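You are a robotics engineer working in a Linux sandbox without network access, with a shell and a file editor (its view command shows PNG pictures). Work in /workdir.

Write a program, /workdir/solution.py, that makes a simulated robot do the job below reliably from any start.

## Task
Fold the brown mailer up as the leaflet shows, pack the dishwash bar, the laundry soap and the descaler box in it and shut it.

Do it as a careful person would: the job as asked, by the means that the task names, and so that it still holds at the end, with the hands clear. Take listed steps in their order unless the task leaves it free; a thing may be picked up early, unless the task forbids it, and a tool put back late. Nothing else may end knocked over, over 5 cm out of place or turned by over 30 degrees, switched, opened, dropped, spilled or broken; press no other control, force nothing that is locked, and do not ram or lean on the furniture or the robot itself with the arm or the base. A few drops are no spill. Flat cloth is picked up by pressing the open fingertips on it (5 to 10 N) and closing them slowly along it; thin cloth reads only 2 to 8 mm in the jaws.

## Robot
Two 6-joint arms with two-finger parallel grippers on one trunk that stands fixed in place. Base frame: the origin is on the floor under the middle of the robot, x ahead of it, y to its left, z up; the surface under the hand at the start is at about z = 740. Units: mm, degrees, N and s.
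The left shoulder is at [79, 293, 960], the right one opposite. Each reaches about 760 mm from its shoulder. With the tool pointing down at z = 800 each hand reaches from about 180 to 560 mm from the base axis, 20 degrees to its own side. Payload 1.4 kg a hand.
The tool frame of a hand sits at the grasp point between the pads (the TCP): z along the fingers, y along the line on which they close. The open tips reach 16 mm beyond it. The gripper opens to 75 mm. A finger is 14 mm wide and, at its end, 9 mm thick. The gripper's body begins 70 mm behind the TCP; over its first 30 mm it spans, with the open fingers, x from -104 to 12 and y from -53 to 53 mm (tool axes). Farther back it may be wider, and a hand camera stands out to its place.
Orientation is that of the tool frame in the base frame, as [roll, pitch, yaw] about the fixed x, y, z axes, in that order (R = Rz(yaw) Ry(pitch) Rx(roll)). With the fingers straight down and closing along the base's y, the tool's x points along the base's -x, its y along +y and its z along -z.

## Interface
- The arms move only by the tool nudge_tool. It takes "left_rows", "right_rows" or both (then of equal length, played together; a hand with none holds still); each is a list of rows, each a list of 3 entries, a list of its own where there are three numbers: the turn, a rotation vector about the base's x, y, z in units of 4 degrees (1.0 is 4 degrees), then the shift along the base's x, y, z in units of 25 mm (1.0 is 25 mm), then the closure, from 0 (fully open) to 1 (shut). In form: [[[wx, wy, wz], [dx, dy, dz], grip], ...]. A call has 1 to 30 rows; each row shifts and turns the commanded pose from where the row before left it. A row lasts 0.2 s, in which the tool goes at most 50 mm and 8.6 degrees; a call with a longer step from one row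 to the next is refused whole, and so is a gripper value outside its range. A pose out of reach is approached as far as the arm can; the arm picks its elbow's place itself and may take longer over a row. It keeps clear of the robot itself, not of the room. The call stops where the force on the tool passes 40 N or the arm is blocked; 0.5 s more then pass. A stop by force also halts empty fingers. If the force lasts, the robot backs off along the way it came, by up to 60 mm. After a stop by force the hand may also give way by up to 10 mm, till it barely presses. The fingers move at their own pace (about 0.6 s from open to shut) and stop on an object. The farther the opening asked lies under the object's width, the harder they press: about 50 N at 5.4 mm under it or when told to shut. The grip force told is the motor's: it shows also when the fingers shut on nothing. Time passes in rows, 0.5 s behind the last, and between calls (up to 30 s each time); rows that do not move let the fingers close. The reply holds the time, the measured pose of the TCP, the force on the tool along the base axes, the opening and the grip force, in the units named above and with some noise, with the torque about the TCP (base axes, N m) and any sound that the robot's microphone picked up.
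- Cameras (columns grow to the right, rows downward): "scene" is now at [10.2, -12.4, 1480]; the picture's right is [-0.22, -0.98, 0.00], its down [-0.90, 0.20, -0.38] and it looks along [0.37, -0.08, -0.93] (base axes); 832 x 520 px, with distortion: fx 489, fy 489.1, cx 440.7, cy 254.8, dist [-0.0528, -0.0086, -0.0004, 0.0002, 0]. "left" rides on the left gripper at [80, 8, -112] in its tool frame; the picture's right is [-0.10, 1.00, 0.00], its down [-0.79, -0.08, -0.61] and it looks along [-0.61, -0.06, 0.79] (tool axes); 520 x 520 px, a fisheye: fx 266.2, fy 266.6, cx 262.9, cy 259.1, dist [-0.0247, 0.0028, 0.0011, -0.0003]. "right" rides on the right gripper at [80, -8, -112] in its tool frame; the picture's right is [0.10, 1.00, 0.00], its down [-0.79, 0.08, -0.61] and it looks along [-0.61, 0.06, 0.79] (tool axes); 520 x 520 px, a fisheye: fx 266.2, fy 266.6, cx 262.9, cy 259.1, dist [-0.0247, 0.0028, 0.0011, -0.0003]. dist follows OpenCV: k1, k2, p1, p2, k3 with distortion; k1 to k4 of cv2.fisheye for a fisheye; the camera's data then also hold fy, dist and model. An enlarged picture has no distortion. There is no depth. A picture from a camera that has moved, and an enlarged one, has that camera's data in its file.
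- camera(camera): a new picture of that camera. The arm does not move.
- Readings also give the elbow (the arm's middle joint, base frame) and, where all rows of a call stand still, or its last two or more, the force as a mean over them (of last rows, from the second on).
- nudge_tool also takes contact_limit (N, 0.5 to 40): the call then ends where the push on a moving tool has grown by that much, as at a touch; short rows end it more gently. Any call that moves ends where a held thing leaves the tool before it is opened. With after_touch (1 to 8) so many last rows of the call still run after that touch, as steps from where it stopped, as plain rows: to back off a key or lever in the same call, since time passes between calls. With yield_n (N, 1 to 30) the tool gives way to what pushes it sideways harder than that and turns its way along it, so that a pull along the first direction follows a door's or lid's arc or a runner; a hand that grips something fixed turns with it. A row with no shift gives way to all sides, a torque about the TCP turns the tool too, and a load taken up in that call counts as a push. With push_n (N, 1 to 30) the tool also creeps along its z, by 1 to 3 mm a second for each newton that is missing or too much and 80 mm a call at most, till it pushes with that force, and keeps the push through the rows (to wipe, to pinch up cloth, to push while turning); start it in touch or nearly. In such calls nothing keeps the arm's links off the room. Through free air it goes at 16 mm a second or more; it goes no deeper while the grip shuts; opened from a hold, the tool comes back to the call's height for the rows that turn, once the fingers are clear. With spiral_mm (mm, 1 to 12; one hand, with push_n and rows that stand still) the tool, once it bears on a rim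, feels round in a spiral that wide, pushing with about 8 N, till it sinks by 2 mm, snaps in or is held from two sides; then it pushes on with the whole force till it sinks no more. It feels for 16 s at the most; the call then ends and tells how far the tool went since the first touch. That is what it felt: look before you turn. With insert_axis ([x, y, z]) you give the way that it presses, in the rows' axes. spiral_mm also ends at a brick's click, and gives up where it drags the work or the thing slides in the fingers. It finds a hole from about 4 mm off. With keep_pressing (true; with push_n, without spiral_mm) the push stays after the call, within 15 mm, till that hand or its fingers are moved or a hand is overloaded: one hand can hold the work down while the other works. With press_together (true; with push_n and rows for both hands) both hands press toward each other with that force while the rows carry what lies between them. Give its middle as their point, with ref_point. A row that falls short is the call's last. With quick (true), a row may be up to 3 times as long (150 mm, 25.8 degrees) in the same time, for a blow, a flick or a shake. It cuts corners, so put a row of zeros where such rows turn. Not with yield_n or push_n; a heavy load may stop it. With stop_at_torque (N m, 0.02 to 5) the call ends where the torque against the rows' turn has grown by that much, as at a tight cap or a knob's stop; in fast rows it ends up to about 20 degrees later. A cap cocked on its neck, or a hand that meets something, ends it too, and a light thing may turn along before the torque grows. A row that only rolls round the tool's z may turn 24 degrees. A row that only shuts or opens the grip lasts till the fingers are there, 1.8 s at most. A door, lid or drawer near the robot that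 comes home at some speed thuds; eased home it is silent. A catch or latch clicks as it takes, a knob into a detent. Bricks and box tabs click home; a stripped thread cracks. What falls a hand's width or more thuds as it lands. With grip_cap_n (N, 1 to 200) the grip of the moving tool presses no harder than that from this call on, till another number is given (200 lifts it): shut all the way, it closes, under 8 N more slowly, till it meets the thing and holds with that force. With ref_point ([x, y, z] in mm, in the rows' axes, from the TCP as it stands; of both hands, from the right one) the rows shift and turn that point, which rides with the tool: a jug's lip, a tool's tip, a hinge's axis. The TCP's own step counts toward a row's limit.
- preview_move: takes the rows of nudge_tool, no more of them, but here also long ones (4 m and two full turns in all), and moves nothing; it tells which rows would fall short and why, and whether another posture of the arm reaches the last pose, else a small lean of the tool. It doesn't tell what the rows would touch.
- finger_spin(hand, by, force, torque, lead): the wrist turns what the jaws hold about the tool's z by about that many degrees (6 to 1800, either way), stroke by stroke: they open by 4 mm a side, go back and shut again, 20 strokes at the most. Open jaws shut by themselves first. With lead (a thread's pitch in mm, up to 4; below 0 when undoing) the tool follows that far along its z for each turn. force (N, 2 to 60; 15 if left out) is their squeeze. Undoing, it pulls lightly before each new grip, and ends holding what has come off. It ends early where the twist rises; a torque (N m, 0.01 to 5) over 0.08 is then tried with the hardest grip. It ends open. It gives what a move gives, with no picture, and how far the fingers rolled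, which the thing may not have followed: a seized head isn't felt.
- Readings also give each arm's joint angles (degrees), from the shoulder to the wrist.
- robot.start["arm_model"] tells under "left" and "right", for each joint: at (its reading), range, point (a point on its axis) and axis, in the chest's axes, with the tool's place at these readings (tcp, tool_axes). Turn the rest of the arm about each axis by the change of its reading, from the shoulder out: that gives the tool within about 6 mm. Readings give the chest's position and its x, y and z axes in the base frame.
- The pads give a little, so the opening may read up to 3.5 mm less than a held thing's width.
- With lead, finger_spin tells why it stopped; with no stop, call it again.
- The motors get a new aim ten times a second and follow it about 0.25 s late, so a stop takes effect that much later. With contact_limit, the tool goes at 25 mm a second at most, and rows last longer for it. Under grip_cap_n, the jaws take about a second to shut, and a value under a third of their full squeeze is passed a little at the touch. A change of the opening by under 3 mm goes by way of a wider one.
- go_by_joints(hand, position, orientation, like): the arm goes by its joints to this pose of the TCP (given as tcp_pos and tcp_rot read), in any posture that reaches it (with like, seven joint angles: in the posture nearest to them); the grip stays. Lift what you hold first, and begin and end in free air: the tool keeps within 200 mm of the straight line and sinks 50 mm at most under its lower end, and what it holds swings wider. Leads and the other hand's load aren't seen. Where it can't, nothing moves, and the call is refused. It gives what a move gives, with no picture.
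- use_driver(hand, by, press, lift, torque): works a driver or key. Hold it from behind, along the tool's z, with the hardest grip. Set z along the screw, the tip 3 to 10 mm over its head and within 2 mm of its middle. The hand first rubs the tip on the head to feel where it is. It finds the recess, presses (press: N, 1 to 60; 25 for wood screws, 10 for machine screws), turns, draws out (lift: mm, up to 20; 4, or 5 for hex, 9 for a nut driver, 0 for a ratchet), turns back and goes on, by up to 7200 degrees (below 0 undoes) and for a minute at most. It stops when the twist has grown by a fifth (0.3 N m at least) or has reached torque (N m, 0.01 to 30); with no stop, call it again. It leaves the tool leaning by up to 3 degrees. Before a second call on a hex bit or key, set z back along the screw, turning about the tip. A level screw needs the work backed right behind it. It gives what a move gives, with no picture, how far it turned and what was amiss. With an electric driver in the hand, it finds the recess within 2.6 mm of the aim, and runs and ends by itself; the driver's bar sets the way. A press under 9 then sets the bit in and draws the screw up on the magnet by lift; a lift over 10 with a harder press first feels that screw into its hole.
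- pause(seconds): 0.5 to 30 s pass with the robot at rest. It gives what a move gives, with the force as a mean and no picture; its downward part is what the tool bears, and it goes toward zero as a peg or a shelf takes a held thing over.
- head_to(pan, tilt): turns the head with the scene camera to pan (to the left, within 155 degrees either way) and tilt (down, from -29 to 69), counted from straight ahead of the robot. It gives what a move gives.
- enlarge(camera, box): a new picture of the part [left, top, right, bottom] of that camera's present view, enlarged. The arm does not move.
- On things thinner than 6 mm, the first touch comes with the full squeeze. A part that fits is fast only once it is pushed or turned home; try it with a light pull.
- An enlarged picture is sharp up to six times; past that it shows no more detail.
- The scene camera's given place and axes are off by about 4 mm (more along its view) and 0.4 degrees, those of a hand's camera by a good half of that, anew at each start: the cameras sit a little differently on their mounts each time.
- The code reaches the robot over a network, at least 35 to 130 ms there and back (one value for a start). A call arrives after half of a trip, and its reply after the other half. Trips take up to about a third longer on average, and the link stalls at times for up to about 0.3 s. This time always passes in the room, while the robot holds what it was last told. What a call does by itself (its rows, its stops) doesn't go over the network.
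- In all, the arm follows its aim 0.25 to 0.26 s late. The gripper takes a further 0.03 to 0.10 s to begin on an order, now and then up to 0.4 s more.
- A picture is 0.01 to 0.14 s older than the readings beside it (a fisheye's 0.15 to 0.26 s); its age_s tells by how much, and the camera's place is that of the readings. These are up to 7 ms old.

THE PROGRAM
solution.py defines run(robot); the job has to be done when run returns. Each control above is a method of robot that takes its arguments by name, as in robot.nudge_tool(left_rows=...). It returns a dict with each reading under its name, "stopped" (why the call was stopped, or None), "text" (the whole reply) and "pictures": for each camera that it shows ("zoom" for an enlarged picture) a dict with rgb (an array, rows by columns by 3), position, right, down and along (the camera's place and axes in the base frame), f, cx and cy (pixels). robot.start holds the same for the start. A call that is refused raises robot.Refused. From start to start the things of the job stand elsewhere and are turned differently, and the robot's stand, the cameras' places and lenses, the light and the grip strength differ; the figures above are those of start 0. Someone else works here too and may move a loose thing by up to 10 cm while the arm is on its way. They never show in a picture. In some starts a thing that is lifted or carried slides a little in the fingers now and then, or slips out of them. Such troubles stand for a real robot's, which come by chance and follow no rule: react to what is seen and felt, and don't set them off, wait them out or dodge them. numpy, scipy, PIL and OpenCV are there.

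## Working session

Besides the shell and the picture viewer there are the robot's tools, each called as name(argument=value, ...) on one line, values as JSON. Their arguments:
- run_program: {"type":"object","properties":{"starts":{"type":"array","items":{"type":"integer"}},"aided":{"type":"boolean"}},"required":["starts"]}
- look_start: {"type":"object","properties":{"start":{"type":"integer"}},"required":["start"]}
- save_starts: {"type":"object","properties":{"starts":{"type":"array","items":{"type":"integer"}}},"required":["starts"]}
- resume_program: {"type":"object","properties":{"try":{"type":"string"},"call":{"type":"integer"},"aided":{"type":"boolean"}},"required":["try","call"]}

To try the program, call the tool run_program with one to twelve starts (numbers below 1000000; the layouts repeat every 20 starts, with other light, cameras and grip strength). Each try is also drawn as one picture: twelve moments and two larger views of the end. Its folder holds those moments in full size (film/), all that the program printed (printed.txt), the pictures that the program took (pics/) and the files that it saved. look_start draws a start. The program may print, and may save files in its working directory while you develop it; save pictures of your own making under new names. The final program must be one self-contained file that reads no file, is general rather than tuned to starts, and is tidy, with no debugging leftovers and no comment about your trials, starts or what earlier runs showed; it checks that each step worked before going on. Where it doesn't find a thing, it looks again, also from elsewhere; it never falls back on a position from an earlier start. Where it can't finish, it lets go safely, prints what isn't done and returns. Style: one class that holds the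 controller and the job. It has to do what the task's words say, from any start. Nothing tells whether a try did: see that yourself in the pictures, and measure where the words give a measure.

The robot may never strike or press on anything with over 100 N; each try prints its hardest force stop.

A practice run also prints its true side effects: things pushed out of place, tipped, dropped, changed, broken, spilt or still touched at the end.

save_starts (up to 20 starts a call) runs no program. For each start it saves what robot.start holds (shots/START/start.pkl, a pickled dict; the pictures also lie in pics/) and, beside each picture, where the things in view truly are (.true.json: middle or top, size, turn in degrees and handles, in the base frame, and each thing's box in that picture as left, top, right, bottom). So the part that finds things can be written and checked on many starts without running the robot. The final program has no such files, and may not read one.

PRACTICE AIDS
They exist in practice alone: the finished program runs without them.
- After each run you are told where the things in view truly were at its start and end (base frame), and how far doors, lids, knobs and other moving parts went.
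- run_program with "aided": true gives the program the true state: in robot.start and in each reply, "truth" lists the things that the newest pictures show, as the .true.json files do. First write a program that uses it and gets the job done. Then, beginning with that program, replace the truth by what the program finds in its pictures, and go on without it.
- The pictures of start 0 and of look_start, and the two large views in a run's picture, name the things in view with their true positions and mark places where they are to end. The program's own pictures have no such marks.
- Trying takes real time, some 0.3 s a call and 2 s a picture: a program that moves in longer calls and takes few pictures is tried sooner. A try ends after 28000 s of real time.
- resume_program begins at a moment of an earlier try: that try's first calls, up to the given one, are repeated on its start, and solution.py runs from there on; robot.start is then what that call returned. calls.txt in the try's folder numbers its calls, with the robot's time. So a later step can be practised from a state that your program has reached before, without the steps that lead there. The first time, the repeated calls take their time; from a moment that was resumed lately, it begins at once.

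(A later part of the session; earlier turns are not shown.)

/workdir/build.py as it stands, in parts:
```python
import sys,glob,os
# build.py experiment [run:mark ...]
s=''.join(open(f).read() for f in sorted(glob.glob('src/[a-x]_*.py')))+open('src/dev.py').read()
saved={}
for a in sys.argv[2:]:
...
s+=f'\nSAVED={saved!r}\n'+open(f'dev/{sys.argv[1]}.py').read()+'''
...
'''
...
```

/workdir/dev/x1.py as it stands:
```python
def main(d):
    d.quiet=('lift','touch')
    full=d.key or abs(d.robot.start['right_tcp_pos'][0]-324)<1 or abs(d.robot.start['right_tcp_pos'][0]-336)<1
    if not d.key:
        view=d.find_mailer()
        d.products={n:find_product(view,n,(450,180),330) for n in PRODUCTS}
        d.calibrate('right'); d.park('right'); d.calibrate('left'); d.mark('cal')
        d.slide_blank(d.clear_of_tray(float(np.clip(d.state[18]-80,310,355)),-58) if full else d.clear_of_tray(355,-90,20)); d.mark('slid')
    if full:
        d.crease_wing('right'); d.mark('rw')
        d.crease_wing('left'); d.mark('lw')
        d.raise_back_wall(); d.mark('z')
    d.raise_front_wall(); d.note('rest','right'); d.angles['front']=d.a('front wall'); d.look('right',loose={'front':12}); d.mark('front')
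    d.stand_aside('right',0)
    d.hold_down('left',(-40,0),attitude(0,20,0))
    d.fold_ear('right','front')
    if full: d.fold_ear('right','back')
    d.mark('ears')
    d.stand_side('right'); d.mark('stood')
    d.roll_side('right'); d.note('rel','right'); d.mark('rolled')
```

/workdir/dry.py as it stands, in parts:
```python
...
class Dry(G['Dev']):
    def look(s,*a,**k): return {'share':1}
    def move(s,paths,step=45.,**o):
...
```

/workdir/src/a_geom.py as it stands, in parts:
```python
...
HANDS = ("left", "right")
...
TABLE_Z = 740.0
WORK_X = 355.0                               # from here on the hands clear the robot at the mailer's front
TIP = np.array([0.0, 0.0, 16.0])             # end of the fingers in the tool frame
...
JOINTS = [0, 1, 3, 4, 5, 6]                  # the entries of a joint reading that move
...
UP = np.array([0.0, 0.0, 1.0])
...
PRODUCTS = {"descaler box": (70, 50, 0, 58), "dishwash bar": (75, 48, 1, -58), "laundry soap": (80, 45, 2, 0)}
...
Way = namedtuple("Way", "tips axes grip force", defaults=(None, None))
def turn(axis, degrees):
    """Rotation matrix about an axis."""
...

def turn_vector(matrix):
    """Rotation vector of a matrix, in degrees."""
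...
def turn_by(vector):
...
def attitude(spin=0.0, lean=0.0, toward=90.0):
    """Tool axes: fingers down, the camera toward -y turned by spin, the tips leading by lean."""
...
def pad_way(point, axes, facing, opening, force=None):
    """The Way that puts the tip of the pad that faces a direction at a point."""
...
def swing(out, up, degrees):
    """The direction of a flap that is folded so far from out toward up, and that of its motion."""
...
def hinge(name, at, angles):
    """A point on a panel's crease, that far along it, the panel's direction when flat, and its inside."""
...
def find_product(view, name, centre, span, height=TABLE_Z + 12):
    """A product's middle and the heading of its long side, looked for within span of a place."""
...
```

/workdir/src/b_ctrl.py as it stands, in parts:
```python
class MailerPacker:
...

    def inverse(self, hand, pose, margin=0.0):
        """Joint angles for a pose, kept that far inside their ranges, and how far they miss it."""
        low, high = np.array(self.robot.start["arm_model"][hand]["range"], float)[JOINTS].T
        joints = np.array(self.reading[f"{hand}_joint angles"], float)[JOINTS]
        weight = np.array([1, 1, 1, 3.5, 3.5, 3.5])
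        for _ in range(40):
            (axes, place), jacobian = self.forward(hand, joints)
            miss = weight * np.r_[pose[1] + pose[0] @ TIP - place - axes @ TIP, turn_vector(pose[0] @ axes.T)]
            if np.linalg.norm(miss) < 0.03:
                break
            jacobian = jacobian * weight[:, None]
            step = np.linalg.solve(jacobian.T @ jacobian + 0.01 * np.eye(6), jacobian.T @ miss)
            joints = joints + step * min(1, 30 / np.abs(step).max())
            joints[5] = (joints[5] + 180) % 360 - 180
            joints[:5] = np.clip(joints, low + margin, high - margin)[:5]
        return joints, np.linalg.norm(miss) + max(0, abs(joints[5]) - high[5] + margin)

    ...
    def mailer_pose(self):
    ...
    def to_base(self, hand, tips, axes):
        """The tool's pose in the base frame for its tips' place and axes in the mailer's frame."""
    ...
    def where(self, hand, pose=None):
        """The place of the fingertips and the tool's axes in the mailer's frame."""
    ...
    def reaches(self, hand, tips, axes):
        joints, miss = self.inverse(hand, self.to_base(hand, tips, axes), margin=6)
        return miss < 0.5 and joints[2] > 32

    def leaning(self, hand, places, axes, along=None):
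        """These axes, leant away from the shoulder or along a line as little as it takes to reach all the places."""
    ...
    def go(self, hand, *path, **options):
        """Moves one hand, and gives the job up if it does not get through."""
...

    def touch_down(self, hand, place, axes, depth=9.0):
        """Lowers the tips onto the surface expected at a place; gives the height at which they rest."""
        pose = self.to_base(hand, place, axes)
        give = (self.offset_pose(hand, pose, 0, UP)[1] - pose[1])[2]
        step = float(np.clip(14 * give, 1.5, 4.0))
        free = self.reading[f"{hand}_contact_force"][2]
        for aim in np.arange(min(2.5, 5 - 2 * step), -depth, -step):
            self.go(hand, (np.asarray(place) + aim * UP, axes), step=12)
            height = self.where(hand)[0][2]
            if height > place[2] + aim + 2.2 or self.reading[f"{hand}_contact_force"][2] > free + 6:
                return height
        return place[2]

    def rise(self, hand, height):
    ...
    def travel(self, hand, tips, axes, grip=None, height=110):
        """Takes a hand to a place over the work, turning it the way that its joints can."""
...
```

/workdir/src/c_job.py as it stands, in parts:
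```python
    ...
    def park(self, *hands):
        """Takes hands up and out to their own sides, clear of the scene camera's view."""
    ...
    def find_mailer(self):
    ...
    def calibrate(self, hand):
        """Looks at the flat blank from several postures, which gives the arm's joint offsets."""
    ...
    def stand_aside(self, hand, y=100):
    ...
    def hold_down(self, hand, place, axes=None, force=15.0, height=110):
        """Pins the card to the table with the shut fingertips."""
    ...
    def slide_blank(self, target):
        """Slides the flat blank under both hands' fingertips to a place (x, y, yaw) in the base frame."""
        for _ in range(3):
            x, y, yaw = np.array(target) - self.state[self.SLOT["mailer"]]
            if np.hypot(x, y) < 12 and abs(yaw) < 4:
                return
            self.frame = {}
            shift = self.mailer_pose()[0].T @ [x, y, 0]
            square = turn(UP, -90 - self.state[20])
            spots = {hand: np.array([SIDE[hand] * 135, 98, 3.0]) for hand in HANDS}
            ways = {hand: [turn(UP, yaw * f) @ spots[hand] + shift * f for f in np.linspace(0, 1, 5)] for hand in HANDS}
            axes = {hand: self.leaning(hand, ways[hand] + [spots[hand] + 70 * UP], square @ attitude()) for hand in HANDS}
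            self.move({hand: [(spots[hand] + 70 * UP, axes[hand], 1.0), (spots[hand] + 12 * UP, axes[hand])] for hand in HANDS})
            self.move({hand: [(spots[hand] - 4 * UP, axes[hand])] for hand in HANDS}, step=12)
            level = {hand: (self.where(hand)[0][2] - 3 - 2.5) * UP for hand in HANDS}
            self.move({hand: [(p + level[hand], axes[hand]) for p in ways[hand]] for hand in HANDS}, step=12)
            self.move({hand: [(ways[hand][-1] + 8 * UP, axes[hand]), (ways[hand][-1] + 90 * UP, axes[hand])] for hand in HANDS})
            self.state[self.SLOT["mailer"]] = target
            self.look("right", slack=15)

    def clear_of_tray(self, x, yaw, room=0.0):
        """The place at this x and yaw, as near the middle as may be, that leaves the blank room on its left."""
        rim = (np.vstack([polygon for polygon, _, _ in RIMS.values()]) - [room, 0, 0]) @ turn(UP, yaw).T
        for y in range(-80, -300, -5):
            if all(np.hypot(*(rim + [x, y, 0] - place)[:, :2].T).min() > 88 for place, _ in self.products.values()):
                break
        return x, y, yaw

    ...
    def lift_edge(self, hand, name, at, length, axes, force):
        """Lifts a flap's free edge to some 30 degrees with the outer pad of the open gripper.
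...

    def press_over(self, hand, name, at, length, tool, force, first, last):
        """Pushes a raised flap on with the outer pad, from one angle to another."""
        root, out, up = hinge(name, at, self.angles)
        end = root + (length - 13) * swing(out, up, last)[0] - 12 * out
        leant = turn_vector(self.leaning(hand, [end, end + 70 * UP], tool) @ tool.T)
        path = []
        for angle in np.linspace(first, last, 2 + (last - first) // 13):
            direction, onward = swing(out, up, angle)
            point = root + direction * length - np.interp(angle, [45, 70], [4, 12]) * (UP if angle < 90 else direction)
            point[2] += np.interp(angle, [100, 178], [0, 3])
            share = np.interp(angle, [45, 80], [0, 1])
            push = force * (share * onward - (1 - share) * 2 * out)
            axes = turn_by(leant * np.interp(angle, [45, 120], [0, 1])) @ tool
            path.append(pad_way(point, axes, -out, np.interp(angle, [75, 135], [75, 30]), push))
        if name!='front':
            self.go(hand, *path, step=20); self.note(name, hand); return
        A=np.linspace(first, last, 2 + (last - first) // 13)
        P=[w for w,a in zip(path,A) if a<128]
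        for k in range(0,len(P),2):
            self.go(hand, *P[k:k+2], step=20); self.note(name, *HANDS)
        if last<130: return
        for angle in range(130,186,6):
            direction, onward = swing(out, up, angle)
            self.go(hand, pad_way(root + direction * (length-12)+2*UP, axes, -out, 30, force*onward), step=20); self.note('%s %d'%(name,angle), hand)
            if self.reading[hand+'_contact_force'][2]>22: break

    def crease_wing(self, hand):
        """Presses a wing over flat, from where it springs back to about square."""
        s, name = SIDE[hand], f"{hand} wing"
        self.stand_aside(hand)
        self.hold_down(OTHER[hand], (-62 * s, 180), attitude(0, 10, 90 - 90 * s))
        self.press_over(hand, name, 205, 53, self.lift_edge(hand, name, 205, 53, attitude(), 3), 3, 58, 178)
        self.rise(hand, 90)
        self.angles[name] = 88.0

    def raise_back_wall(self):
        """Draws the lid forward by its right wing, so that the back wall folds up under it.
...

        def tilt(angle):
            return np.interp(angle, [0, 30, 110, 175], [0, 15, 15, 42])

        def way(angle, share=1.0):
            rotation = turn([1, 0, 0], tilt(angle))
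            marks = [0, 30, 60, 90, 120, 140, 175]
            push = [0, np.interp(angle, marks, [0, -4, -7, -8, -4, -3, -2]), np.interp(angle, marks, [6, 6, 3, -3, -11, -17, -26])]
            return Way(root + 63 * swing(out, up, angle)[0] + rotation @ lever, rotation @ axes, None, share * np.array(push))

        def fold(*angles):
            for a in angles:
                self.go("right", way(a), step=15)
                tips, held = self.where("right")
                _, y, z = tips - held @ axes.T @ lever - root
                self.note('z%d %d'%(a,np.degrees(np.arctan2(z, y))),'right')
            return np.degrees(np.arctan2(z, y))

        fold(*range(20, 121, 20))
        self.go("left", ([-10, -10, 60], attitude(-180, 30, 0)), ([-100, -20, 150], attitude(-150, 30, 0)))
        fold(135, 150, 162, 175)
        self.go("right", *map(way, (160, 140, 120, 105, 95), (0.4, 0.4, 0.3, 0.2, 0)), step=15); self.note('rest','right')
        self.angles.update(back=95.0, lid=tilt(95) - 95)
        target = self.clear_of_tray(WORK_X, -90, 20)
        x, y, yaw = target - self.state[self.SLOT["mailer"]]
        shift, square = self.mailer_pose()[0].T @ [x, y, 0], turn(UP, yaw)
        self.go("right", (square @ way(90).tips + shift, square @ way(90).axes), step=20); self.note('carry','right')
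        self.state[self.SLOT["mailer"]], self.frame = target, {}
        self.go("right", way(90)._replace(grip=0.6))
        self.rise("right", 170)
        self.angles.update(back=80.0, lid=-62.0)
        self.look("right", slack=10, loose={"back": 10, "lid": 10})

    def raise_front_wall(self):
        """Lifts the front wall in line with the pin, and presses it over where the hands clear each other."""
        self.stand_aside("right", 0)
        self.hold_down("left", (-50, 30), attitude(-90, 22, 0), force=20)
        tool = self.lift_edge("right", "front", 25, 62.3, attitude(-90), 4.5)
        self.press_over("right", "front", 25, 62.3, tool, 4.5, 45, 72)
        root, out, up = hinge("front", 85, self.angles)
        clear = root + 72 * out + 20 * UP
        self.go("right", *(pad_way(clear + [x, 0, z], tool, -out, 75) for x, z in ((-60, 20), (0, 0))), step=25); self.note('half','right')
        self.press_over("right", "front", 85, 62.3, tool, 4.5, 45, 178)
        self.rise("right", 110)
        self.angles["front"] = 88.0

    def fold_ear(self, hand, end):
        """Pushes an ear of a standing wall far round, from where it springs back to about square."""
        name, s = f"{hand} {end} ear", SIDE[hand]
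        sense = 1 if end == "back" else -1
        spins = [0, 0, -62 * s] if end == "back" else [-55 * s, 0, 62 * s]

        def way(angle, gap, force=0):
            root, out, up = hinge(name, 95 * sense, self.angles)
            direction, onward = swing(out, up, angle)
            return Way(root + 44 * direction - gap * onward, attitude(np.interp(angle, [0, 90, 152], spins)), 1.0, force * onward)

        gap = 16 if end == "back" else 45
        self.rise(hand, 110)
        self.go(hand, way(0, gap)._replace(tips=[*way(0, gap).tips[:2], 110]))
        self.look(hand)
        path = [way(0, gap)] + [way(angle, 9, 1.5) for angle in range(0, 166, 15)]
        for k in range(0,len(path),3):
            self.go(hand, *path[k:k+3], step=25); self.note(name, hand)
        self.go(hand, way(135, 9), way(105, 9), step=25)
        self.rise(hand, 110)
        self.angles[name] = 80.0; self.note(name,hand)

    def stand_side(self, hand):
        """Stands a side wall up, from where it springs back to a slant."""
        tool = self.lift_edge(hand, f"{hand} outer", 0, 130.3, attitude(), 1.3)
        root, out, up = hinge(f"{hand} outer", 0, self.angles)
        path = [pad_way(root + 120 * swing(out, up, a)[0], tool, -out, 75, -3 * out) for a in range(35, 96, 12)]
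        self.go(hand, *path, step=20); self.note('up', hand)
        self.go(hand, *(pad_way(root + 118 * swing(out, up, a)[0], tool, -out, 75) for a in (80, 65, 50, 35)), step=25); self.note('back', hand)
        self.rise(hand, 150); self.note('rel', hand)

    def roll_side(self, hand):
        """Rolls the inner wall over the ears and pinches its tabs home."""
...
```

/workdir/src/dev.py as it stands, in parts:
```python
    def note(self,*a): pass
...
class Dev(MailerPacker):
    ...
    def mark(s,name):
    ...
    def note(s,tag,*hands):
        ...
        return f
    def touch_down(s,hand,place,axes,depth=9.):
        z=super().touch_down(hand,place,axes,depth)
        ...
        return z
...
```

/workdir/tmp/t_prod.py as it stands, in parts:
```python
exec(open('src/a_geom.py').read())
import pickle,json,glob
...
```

View /workdir/runs/047_start13/film.png

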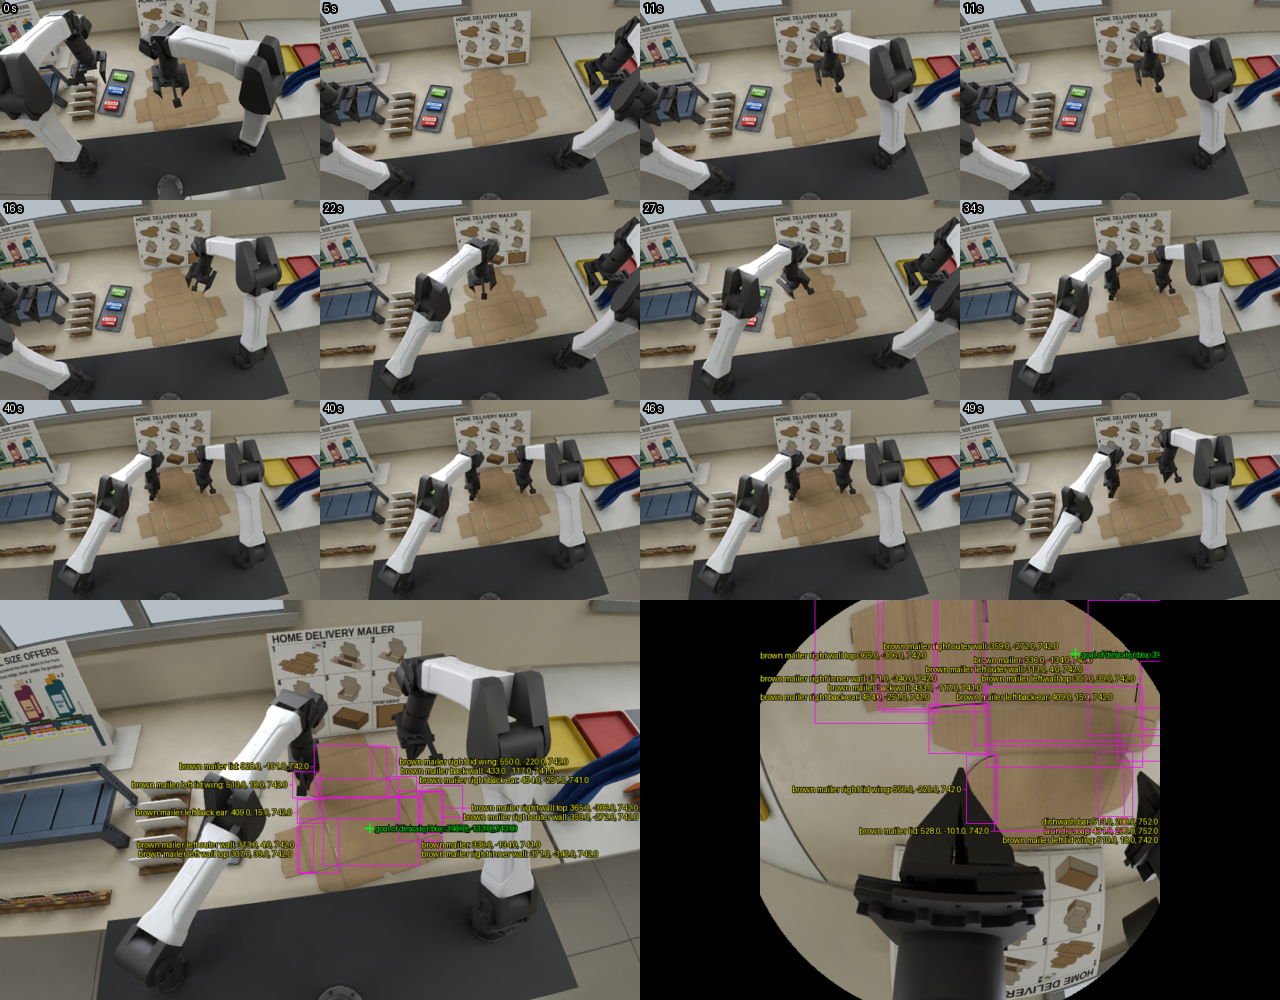

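```bash
cd /workdir; python3 - <<'E'
s=open('src/b_ctrl.py').read()
s=s.replace("joints, miss = self.inverse(hand, self.to_base(hand, tips, axes), margin=6)","joints, miss = self.inverse(hand, self.to_base(hand, tips, axes), margin=6, offsets=self.state[self.SLOT[hand]])")
s=s.replace("def inverse(self, hand, pose, margin=0.0):","def inverse(self, hand, pose, margin=0.0, offsets=0.0):")
s=s.replace('''float)[JOINTS].T
''','''float)[JOINTS].T + offsets
''')
s=s.replace("return miss < 0.5 and joints[2] > 32","return miss < 0.5 and joints[2] - self.state[self.SLOT[hand]][2] > 36")
s=s.replace("def touch_down(self, hand, place, axes, depth=9.0):","def touch_down(self, hand, place, axes, depth=15.0):")
open('src/b_ctrl.py','w').write(s)
s=open('src/dev.py').read()
s=s.replace("depth=9.)","depth=15.)")
open('src/dev.py','w').write(s)
s=open('src/c_job.py').read()
def rep(a,b,new):
    global s
    i=s.index(a); j=s.index(b,i); s=s[:i]+new+s[j:]
rep("            self.move({hand: [(spots[hand] + 70 * UP","    def clear_of_tray",'''            self.move({hand: [(spots[hand] + 70 * UP, axes[hand], 1.0), (spots[hand] + 12 * UP, axes[hand])] for hand in HANDS})
            extra = {hand: (self.touch_down(hand, spots[hand], axes[hand]) - 3) * UP for hand in HANDS}
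            for part in (slice(0, 4), slice(4, 5), slice(4, 5)):
                self.move({hand: [Way(p + extra[hand], axes[hand], force=-6 * UP) for p in ways[hand][part]] for hand in HANDS}, step=12)
                for hand in HANDS:
                    extra[hand] += np.clip(ways[hand][part][-1] - self.where(hand)[0], -12, 12) * [0.7, 0.7, 0]
            ends = {hand: self.where(hand)[0] for hand in HANDS}
            self.move({hand: [(ends[hand] + z * UP, axes[hand]) for z in (0, 10, 70)] for hand in HANDS}, step=25)
            across = ends["right"] - ends["left"]
            yaw = np.degrees(np.arctan2(across[1], across[0]))
            middle = (ends["right"] + ends["left"]) / 2 - turn(UP, yaw) @ [0, 98, 0]
            self.state[self.SLOT["mailer"]] += [*(self.mailer_pose()[0] @ middle)[:2], yaw]
            self.look("right", slack=15)

''')
s=s.replace("+ [spots[hand] + 70 * UP], square","+ [ways[hand][k] + 70 * UP for k in (0, -1)], square")
s=s.replace("if np.hypot(x, y) < 12 and abs(yaw) < 4:","if np.hypot(x, y) < 15 and abs(yaw) < 6:")
rep("    def press_over","    def crease_wing",'''    def press_over(self, hand, name, at, length, tool, force, first, lean=0.0):
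        """Pushes a raised flap on with the outer pad, till it lies flat or bears hard; gives the angle."""
        root, out, up = hinge(name, at, self.angles)
        end = root - length * out
        leant = self.leaning(hand, [end, end + 70 * UP], turn(np.cross(UP, out), lean) @ tool)

        def way(angle):
            direction, onward = swing(out, up, angle)
            point = root + direction * length - np.interp(angle, [45, 70], [4, 12]) * (UP if angle < 90 else direction)
            point[2] += np.interp(angle, [100, 178], [0, 3])
            share = np.interp(angle, [45, 80], [0, 1])
            axes = turn_by(turn_vector(leant @ tool.T) * np.interp(angle, [45, 120], [0, 1])) @ tool
            opening = np.interp(angle, [75, 135], [75, 30 - 0.6 * lean])
            return pad_way(point, axes, -out, opening, force * (share * onward - (1 - share) * 2 * out))

        last = 136 if lean else 178
        self.go(hand, *map(way, np.linspace(first, last, 2 + (last - first) // 13)), step=20); self.note(name, *HANDS)
        for angle in range(last + 8, 200, 8):
            if not lean or self.reading[f"{hand}_contact_force"][2] > 24:
                break
            self.go(hand, way(angle), step=20); self.note('%s %d'%(name,angle), hand)

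''')
s=s.replace("attitude(), 3), 3, 58, 178)","attitude(), 3), 3, 58)")
rep("        def tilt(angle):","    def fold_ear",'''        def way(angle, share=1.0):
            rotation = turn([1, 0, 0], np.interp(angle, [0, 30, 110, 165], [0, 12, 15, 40]))
            marks = [0, 30, 60, 100, 125, 145, 165]
            push = [0, np.interp(angle, marks, [0, -4, -8, -10, -6, -3, -2]), np.interp(angle, marks, [6, 6, 4, 0, -8, -14, -18])]
            return Way(root + 63 * swing(out, up, angle)[0] + rotation @ lever, rotation @ axes, None, share * np.array(push))

        def fold(angle, end):
            share = 1.0
            for _ in range(12):
                before = angle
                self.go("right", way(min(angle + 18, end + 6), share), step=15)
                tips, held = self.where("right")
                _, y, z = tips - held @ axes.T @ lever - root
                angle = np.degrees(np.arctan2(z, y)); self.note('z %d %.1f'%(angle,share),'right')
                if angle > end or (angle > 135 and self.reading["right_contact_force"][2] > 21):
                    return angle
                share = min(share + 0.15, 1.6) if angle < before + 10 else max(share - 0.1, 1.0)
            raise RuntimeError("the back wall does not fold")

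        angle = fold(0, 120)
        self.go("left", ([-10, -10, 60], attitude(-180, 30, 0)), ([-100, -20, 150], attitude(-150, 30, 0)))
        angle = fold(angle, 152)
        self.go("right", *map(way, np.linspace(angle, 66, 6), (0.5, 0.4, 0.3, 0.2, 0.1, 0)), step=15); self.note('rest','right')
        self.angles.update(back=66.0, lid=-58.0)
        target = self.clear_of_tray(*WORK_PLACE, 20)
        for _ in range(3):
            x, y, yaw = target - self.state[self.SLOT["mailer"]]
            if np.hypot(x, y) < 12 and abs(yaw) < 5:
                break
            shift, (tips, held) = self.mailer_pose()[0].T @ [x, y, 0], self.where("right")
            path = [(turn(UP, yaw * f) @ tips + shift * f, turn(UP, yaw * f) @ held) for f in (0.33, 0.67, 1)]
            self.go("right", *path, step=25); self.note('carry','right')
            self.state[self.SLOT["mailer"]], self.frame = target, {}
            self.look("right", slack=15, loose={"back": 8, "lid": 10})
        self.go("right", (*self.where("right"), 0.6))
        self.rise("right", 170)
        self.angles.update(back=64.0, lid=-66.0)
        self.look("right", slack=10, loose={"back": 8, "lid": 10})

    def raise_front_wall(self):
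        """Lifts the front wall in line with the pin and presses it over."""
        self.stand_aside("left", 0)
        self.hold_down("right", (-40, 15), attitude(90, 20, 270), force=20, height=140)
        tool = self.lift_edge("left", "front", -70, 62.3, attitude(-90), 4.5)
        self.press_over("left", "front", -70, 62.3, tool, 4.5, 50, lean=26)
        tips, axes = self.where("left")
        self.go("left", (tips + [0, -10, 25], axes), (tips + [-30, -40, 80], axes), step=25)
        self.angles["front"] = 78.0

''')
open('src/c_job.py','w').write(s)
s=open('src/a_geom.py').read()
s=s.replace("WORK_X = 355.0                               # from here on the hands clear the robot at the mailer's front","WORK_PLACE = (338.0, -105.0)                 # x and yaw at which the hands reach the front wall and the sides")
open('src/a_geom.py','w').write(s)
open('dev/x1.py','w').write('''def main(d):
    d.quiet=('lift','touch','right wing','left wing')
    if not d.key:
        view=d.find_mailer()
        d.products={n:find_product(view,n,(450,180),330) for n in PRODUCTS}
        d.calibrate('right'); d.park('right'); d.calibrate('left'); d.mark('cal')
        d.slide_blank(d.clear_of_tray(float(np.clip(d.state[18]-80,310,355)),-58)); d.mark('slid')
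    d.crease_wing('right'); d.mark('rw')
    d.crease_wing('left'); d.mark('lw')
    d.raise_back_wall(); d.mark('z')
    d.quiet=('touch',)
    d.raise_front_wall(); d.note('rest','left'); d.mark('front')
    d.hold_down('right',(40,-10),attitude(0,15,180),height=140)
    d.fold_ear('left','front'); d.fold_ear('left','back'); d.mark('lears')
    d.stand_aside('left',0)
    d.stand_aside('right',0)
    d.hold_down('left',(-30,-10),attitude(0,20,0),height=140)
    d.fold_ear('right','front'); d.fold_ear('right','back')
    d.mark('ears')
    d.stand_side('right'); d.mark('stood')
    d.roll_side('right'); d.note('rel','right'); d.mark('rolled')
''')
E
python3 build.py x1 047_start19:slid 047_start14:slid && python3 dry.py
```

```text
resume 047_start19 38
resume 047_start14 30
dry 047_start19:slid
  mark rw 74.0
  mark lw 98.2
  mark z 129.6
  mark front 164.0
   DRY reach left row 2 [ 318. -124.  800.] [58. 81. 14. 83. 90.  8.] 1.1 ['go', 'move', 'move', 'send']
   DRY reach left row 5 [ 303. -134.  798.] [ 62.  80.  16.  82.  90. -11.] 1.5 ['go', 'move', 'move', 'send']
   DRY reach left row 2 [ 314. -128.  799.] [59. 79. 19. 80. 90.  2.] 2.7 ['go', 'move', 'move', 'send']
   DRY reach left row 2 [461. -97. 872.] [42. 61. 42. 71. 90. 30.] 66.2 ['go', 'move', 'move', 'send']
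   DRY reach left row 2 [461. -98. 805.] [42. 67. 42. 65. 90. 30.] 54.9 ['go', 'move', 'move', 'send']
   DRY reach left row 5 [445. -93. 791.] [43. 69. 42. 65. 90. 31.] 40.9 ['go', 'move', 'move', 'send']
   DRY reach left row 2 [414. -99. 804.] [46. 67. 42. 67. 90. 34.] 28.3 ['go', 'move', 'move', 'send']
   DRY reach left row 2 [ 397. -122.  809.] [48. 67. 42. 67. 90. 43.] 30.4 ['go', 'move', 'move', 'send']
   DRY reach left row 3 [ 396. -128.  809.] [48. 67. 42. 67. 90. 51.] 29.5 ['go', 'move', 'move', 'send']
   DRY reach left row 2 [ 396. -145.  808.] [49. 67. 42. 67. 90. 74.] 27.5 ['go', 'move', 'move', 'send']
   DRY reach left row 5 [ 402. -161.  804.] [49. 67. 42. 67. 90. 97.] 25.7 ['go', 'move', 'move', 'send']
   DRY reach left row 0 [ 408. -169.  800.] [49. 68. 42. 66. 90. 99.] 32.6 ['go', 'move', 'move', 'send']
   DRY reach left row 2 [ 397. -151.  807.] [49. 67. 42. 67. 90. 82.] 26.8 ['go', 'move', 'move', 'send']
   DRY reach left row 5 [ 396. -134.  809.] [48. 67. 42. 67. 90. 59.] 29.9 ['go', 'move', 'move', 'send']
   DRY reach left row 6 [ 396. -129.  810.] [48. 67. 42. 67. 90. 51.] 30.4 ['go', 'move', 'move', 'send']
  mark lears 199.2
  mark ears 232.8
  mark stood 255.2
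  mark rolled 272.4
dry 047_start14:slid
  mark rw 66.1
  mark lw 90.5
  mark z 122.3
  mark front 156.7
   DRY reach left row 2 [470. -45. 870.] [37. 61. 42. 72. 87. 23.] 43.4 ['go', 'move', 'move', 'send']
   DRY reach left row 2 [471. -45. 802.] [37. 68. 42. 68. 88. 23.] 41.0 ['go', 'move', 'move', 'send']
   DRY reach left row 5 [455. -40. 788.] [38. 69. 42. 67. 87. 24.] 26.7 ['go', 'move', 'move', 'send']
   DRY reach left row 2 [424. -47. 802.] [41. 73. 30. 77. 87. 26.] 18.4 ['go', 'move', 'move', 'send']
   DRY reach left row 2 [408. -71. 807.] [43. 70. 35. 74. 87. 36.] 10.5 ['go', 'move', 'move', 'send']
   DRY reach left row 3 [406. -76. 807.] [43. 85.  4. 88. 87. 44.] 12.7 ['go', 'move', 'move', 'send']
   DRY reach left row 2 [406. -93. 805.] [43. 81. 13. 86. 88. 67.] 15.7 ['go', 'move', 'move', 'send']
   DRY reach left row 5 [ 411. -108.  801.] [44. 88.  2. 88. 88. 90.] 7.4 ['go', 'move', 'move', 'send']
   DRY reach left row 0 [ 418. -117.  797.] [44. 87.  4. 88. 87. 92.] 20.1 ['go', 'move', 'move', 'send']
   DRY reach left row 2 [407. -98. 804.] [44. 87.  2. 88. 88. 74.] 9.6 ['go', 'move', 'move', 'send']
   DRY reach left row 5 [406. -82. 806.] [43. 91.  2. 88. 87. 52.] 8.8 ['go', 'move', 'move', 'send']
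   DRY reach left row 6 [406. -76. 807.] [43. 82. 10. 87. 87. 44.] 19.8 ['go', 'move', 'move', 'send']
GAVE UP the left hand does not reach its work ['main', 'fold_ear', 'rise', 'leaning']
```

```bash
cd /workdir; python3 - <<'E'
s=open('src/c_job.py').read()
def rep(a,b,new):
    global s
    i=s.index(a); j=s.index(b,i); s=s[:i]+new+s[j:]
s=s.replace(".min() > 88 for",".min() > 82 for").replace("self.clear_of_tray(*WORK_PLACE, 20)","self.clear_of_tray(*WORK_PLACE, 5)")
rep("        def way(angle, gap, force=0):","    def stand_side",'''        root, out, up = hinge(name, 95 * sense, self.angles)
        places = [root + 44 * swing(out, up, angle)[0] - 25 * up * (angle == 0) + z * UP for angle in (0, 90, 165) for z in (0, 60)]
        leant = self.leaning(hand, places, attitude()) @ attitude().T

        def way(angle, gap, force=0):
            root, out, up = hinge(name, 95 * sense, self.angles)
            direction, onward = swing(out, up, angle)
            axes = leant @ attitude(np.interp(angle, [0, 90, 152], spins))
            gap += max(0, -20 * axes[:, 2] @ onward)
            return Way(root + 44 * direction - gap * onward, axes, 1.0, force * onward)

        start = way(0, 22 if end == "back" else 45)
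        self.travel(hand, [*start.tips[:2], 100], start.axes, 1.0, 100)
        self.look(hand, loose={end: 8})
        path = [way(0, 22 if end == "back" else 45)] + [way(angle, 9, 1.5) for angle in range(0, 166, 15)]
        for k in range(0,len(path),4):
            self.go(hand, *path[k:k+4], step=25); self.note(name, hand)
        self.go(hand, way(135, 9), way(105, 9), step=25)
        self.rise(hand, 100)
        self.angles[name] = 80.0; self.note(name,hand)

''')
s=s.replace("spins = [0, 0, -62 * s] if end","spins = [0, -25 * s, -62 * s] if end")
open('src/c_job.py','w').write(s)
s=open('src/a_geom.py').read()
s=s.replace("(338.0, -105.0) ","(345.0, -95.0)  ")
open('src/a_geom.py','w').write(s)
E
python3 build.py x1 047_start19:slid 047_start14:slid && python3 dry.py
```

```text
resume 047_start19 38
resume 047_start14 30
dry 047_start19:slid
  mark rw 74.0
  mark lw 98.2
  mark z 129.6
  mark front 164.6
  mark lears 198.8
  mark ears 232.0
  mark stood 254.8
  mark rolled 272.0
dry 047_start14:slid
  mark rw 66.1
  mark lw 90.5
  mark z 122.1
  mark front 156.9
  mark lears 191.1
  mark ears 224.5
  mark stood 247.3
  mark rolled 264.5
```

```bash
cd /workdir; python3 build.py x1
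```

```text
(no output)
```

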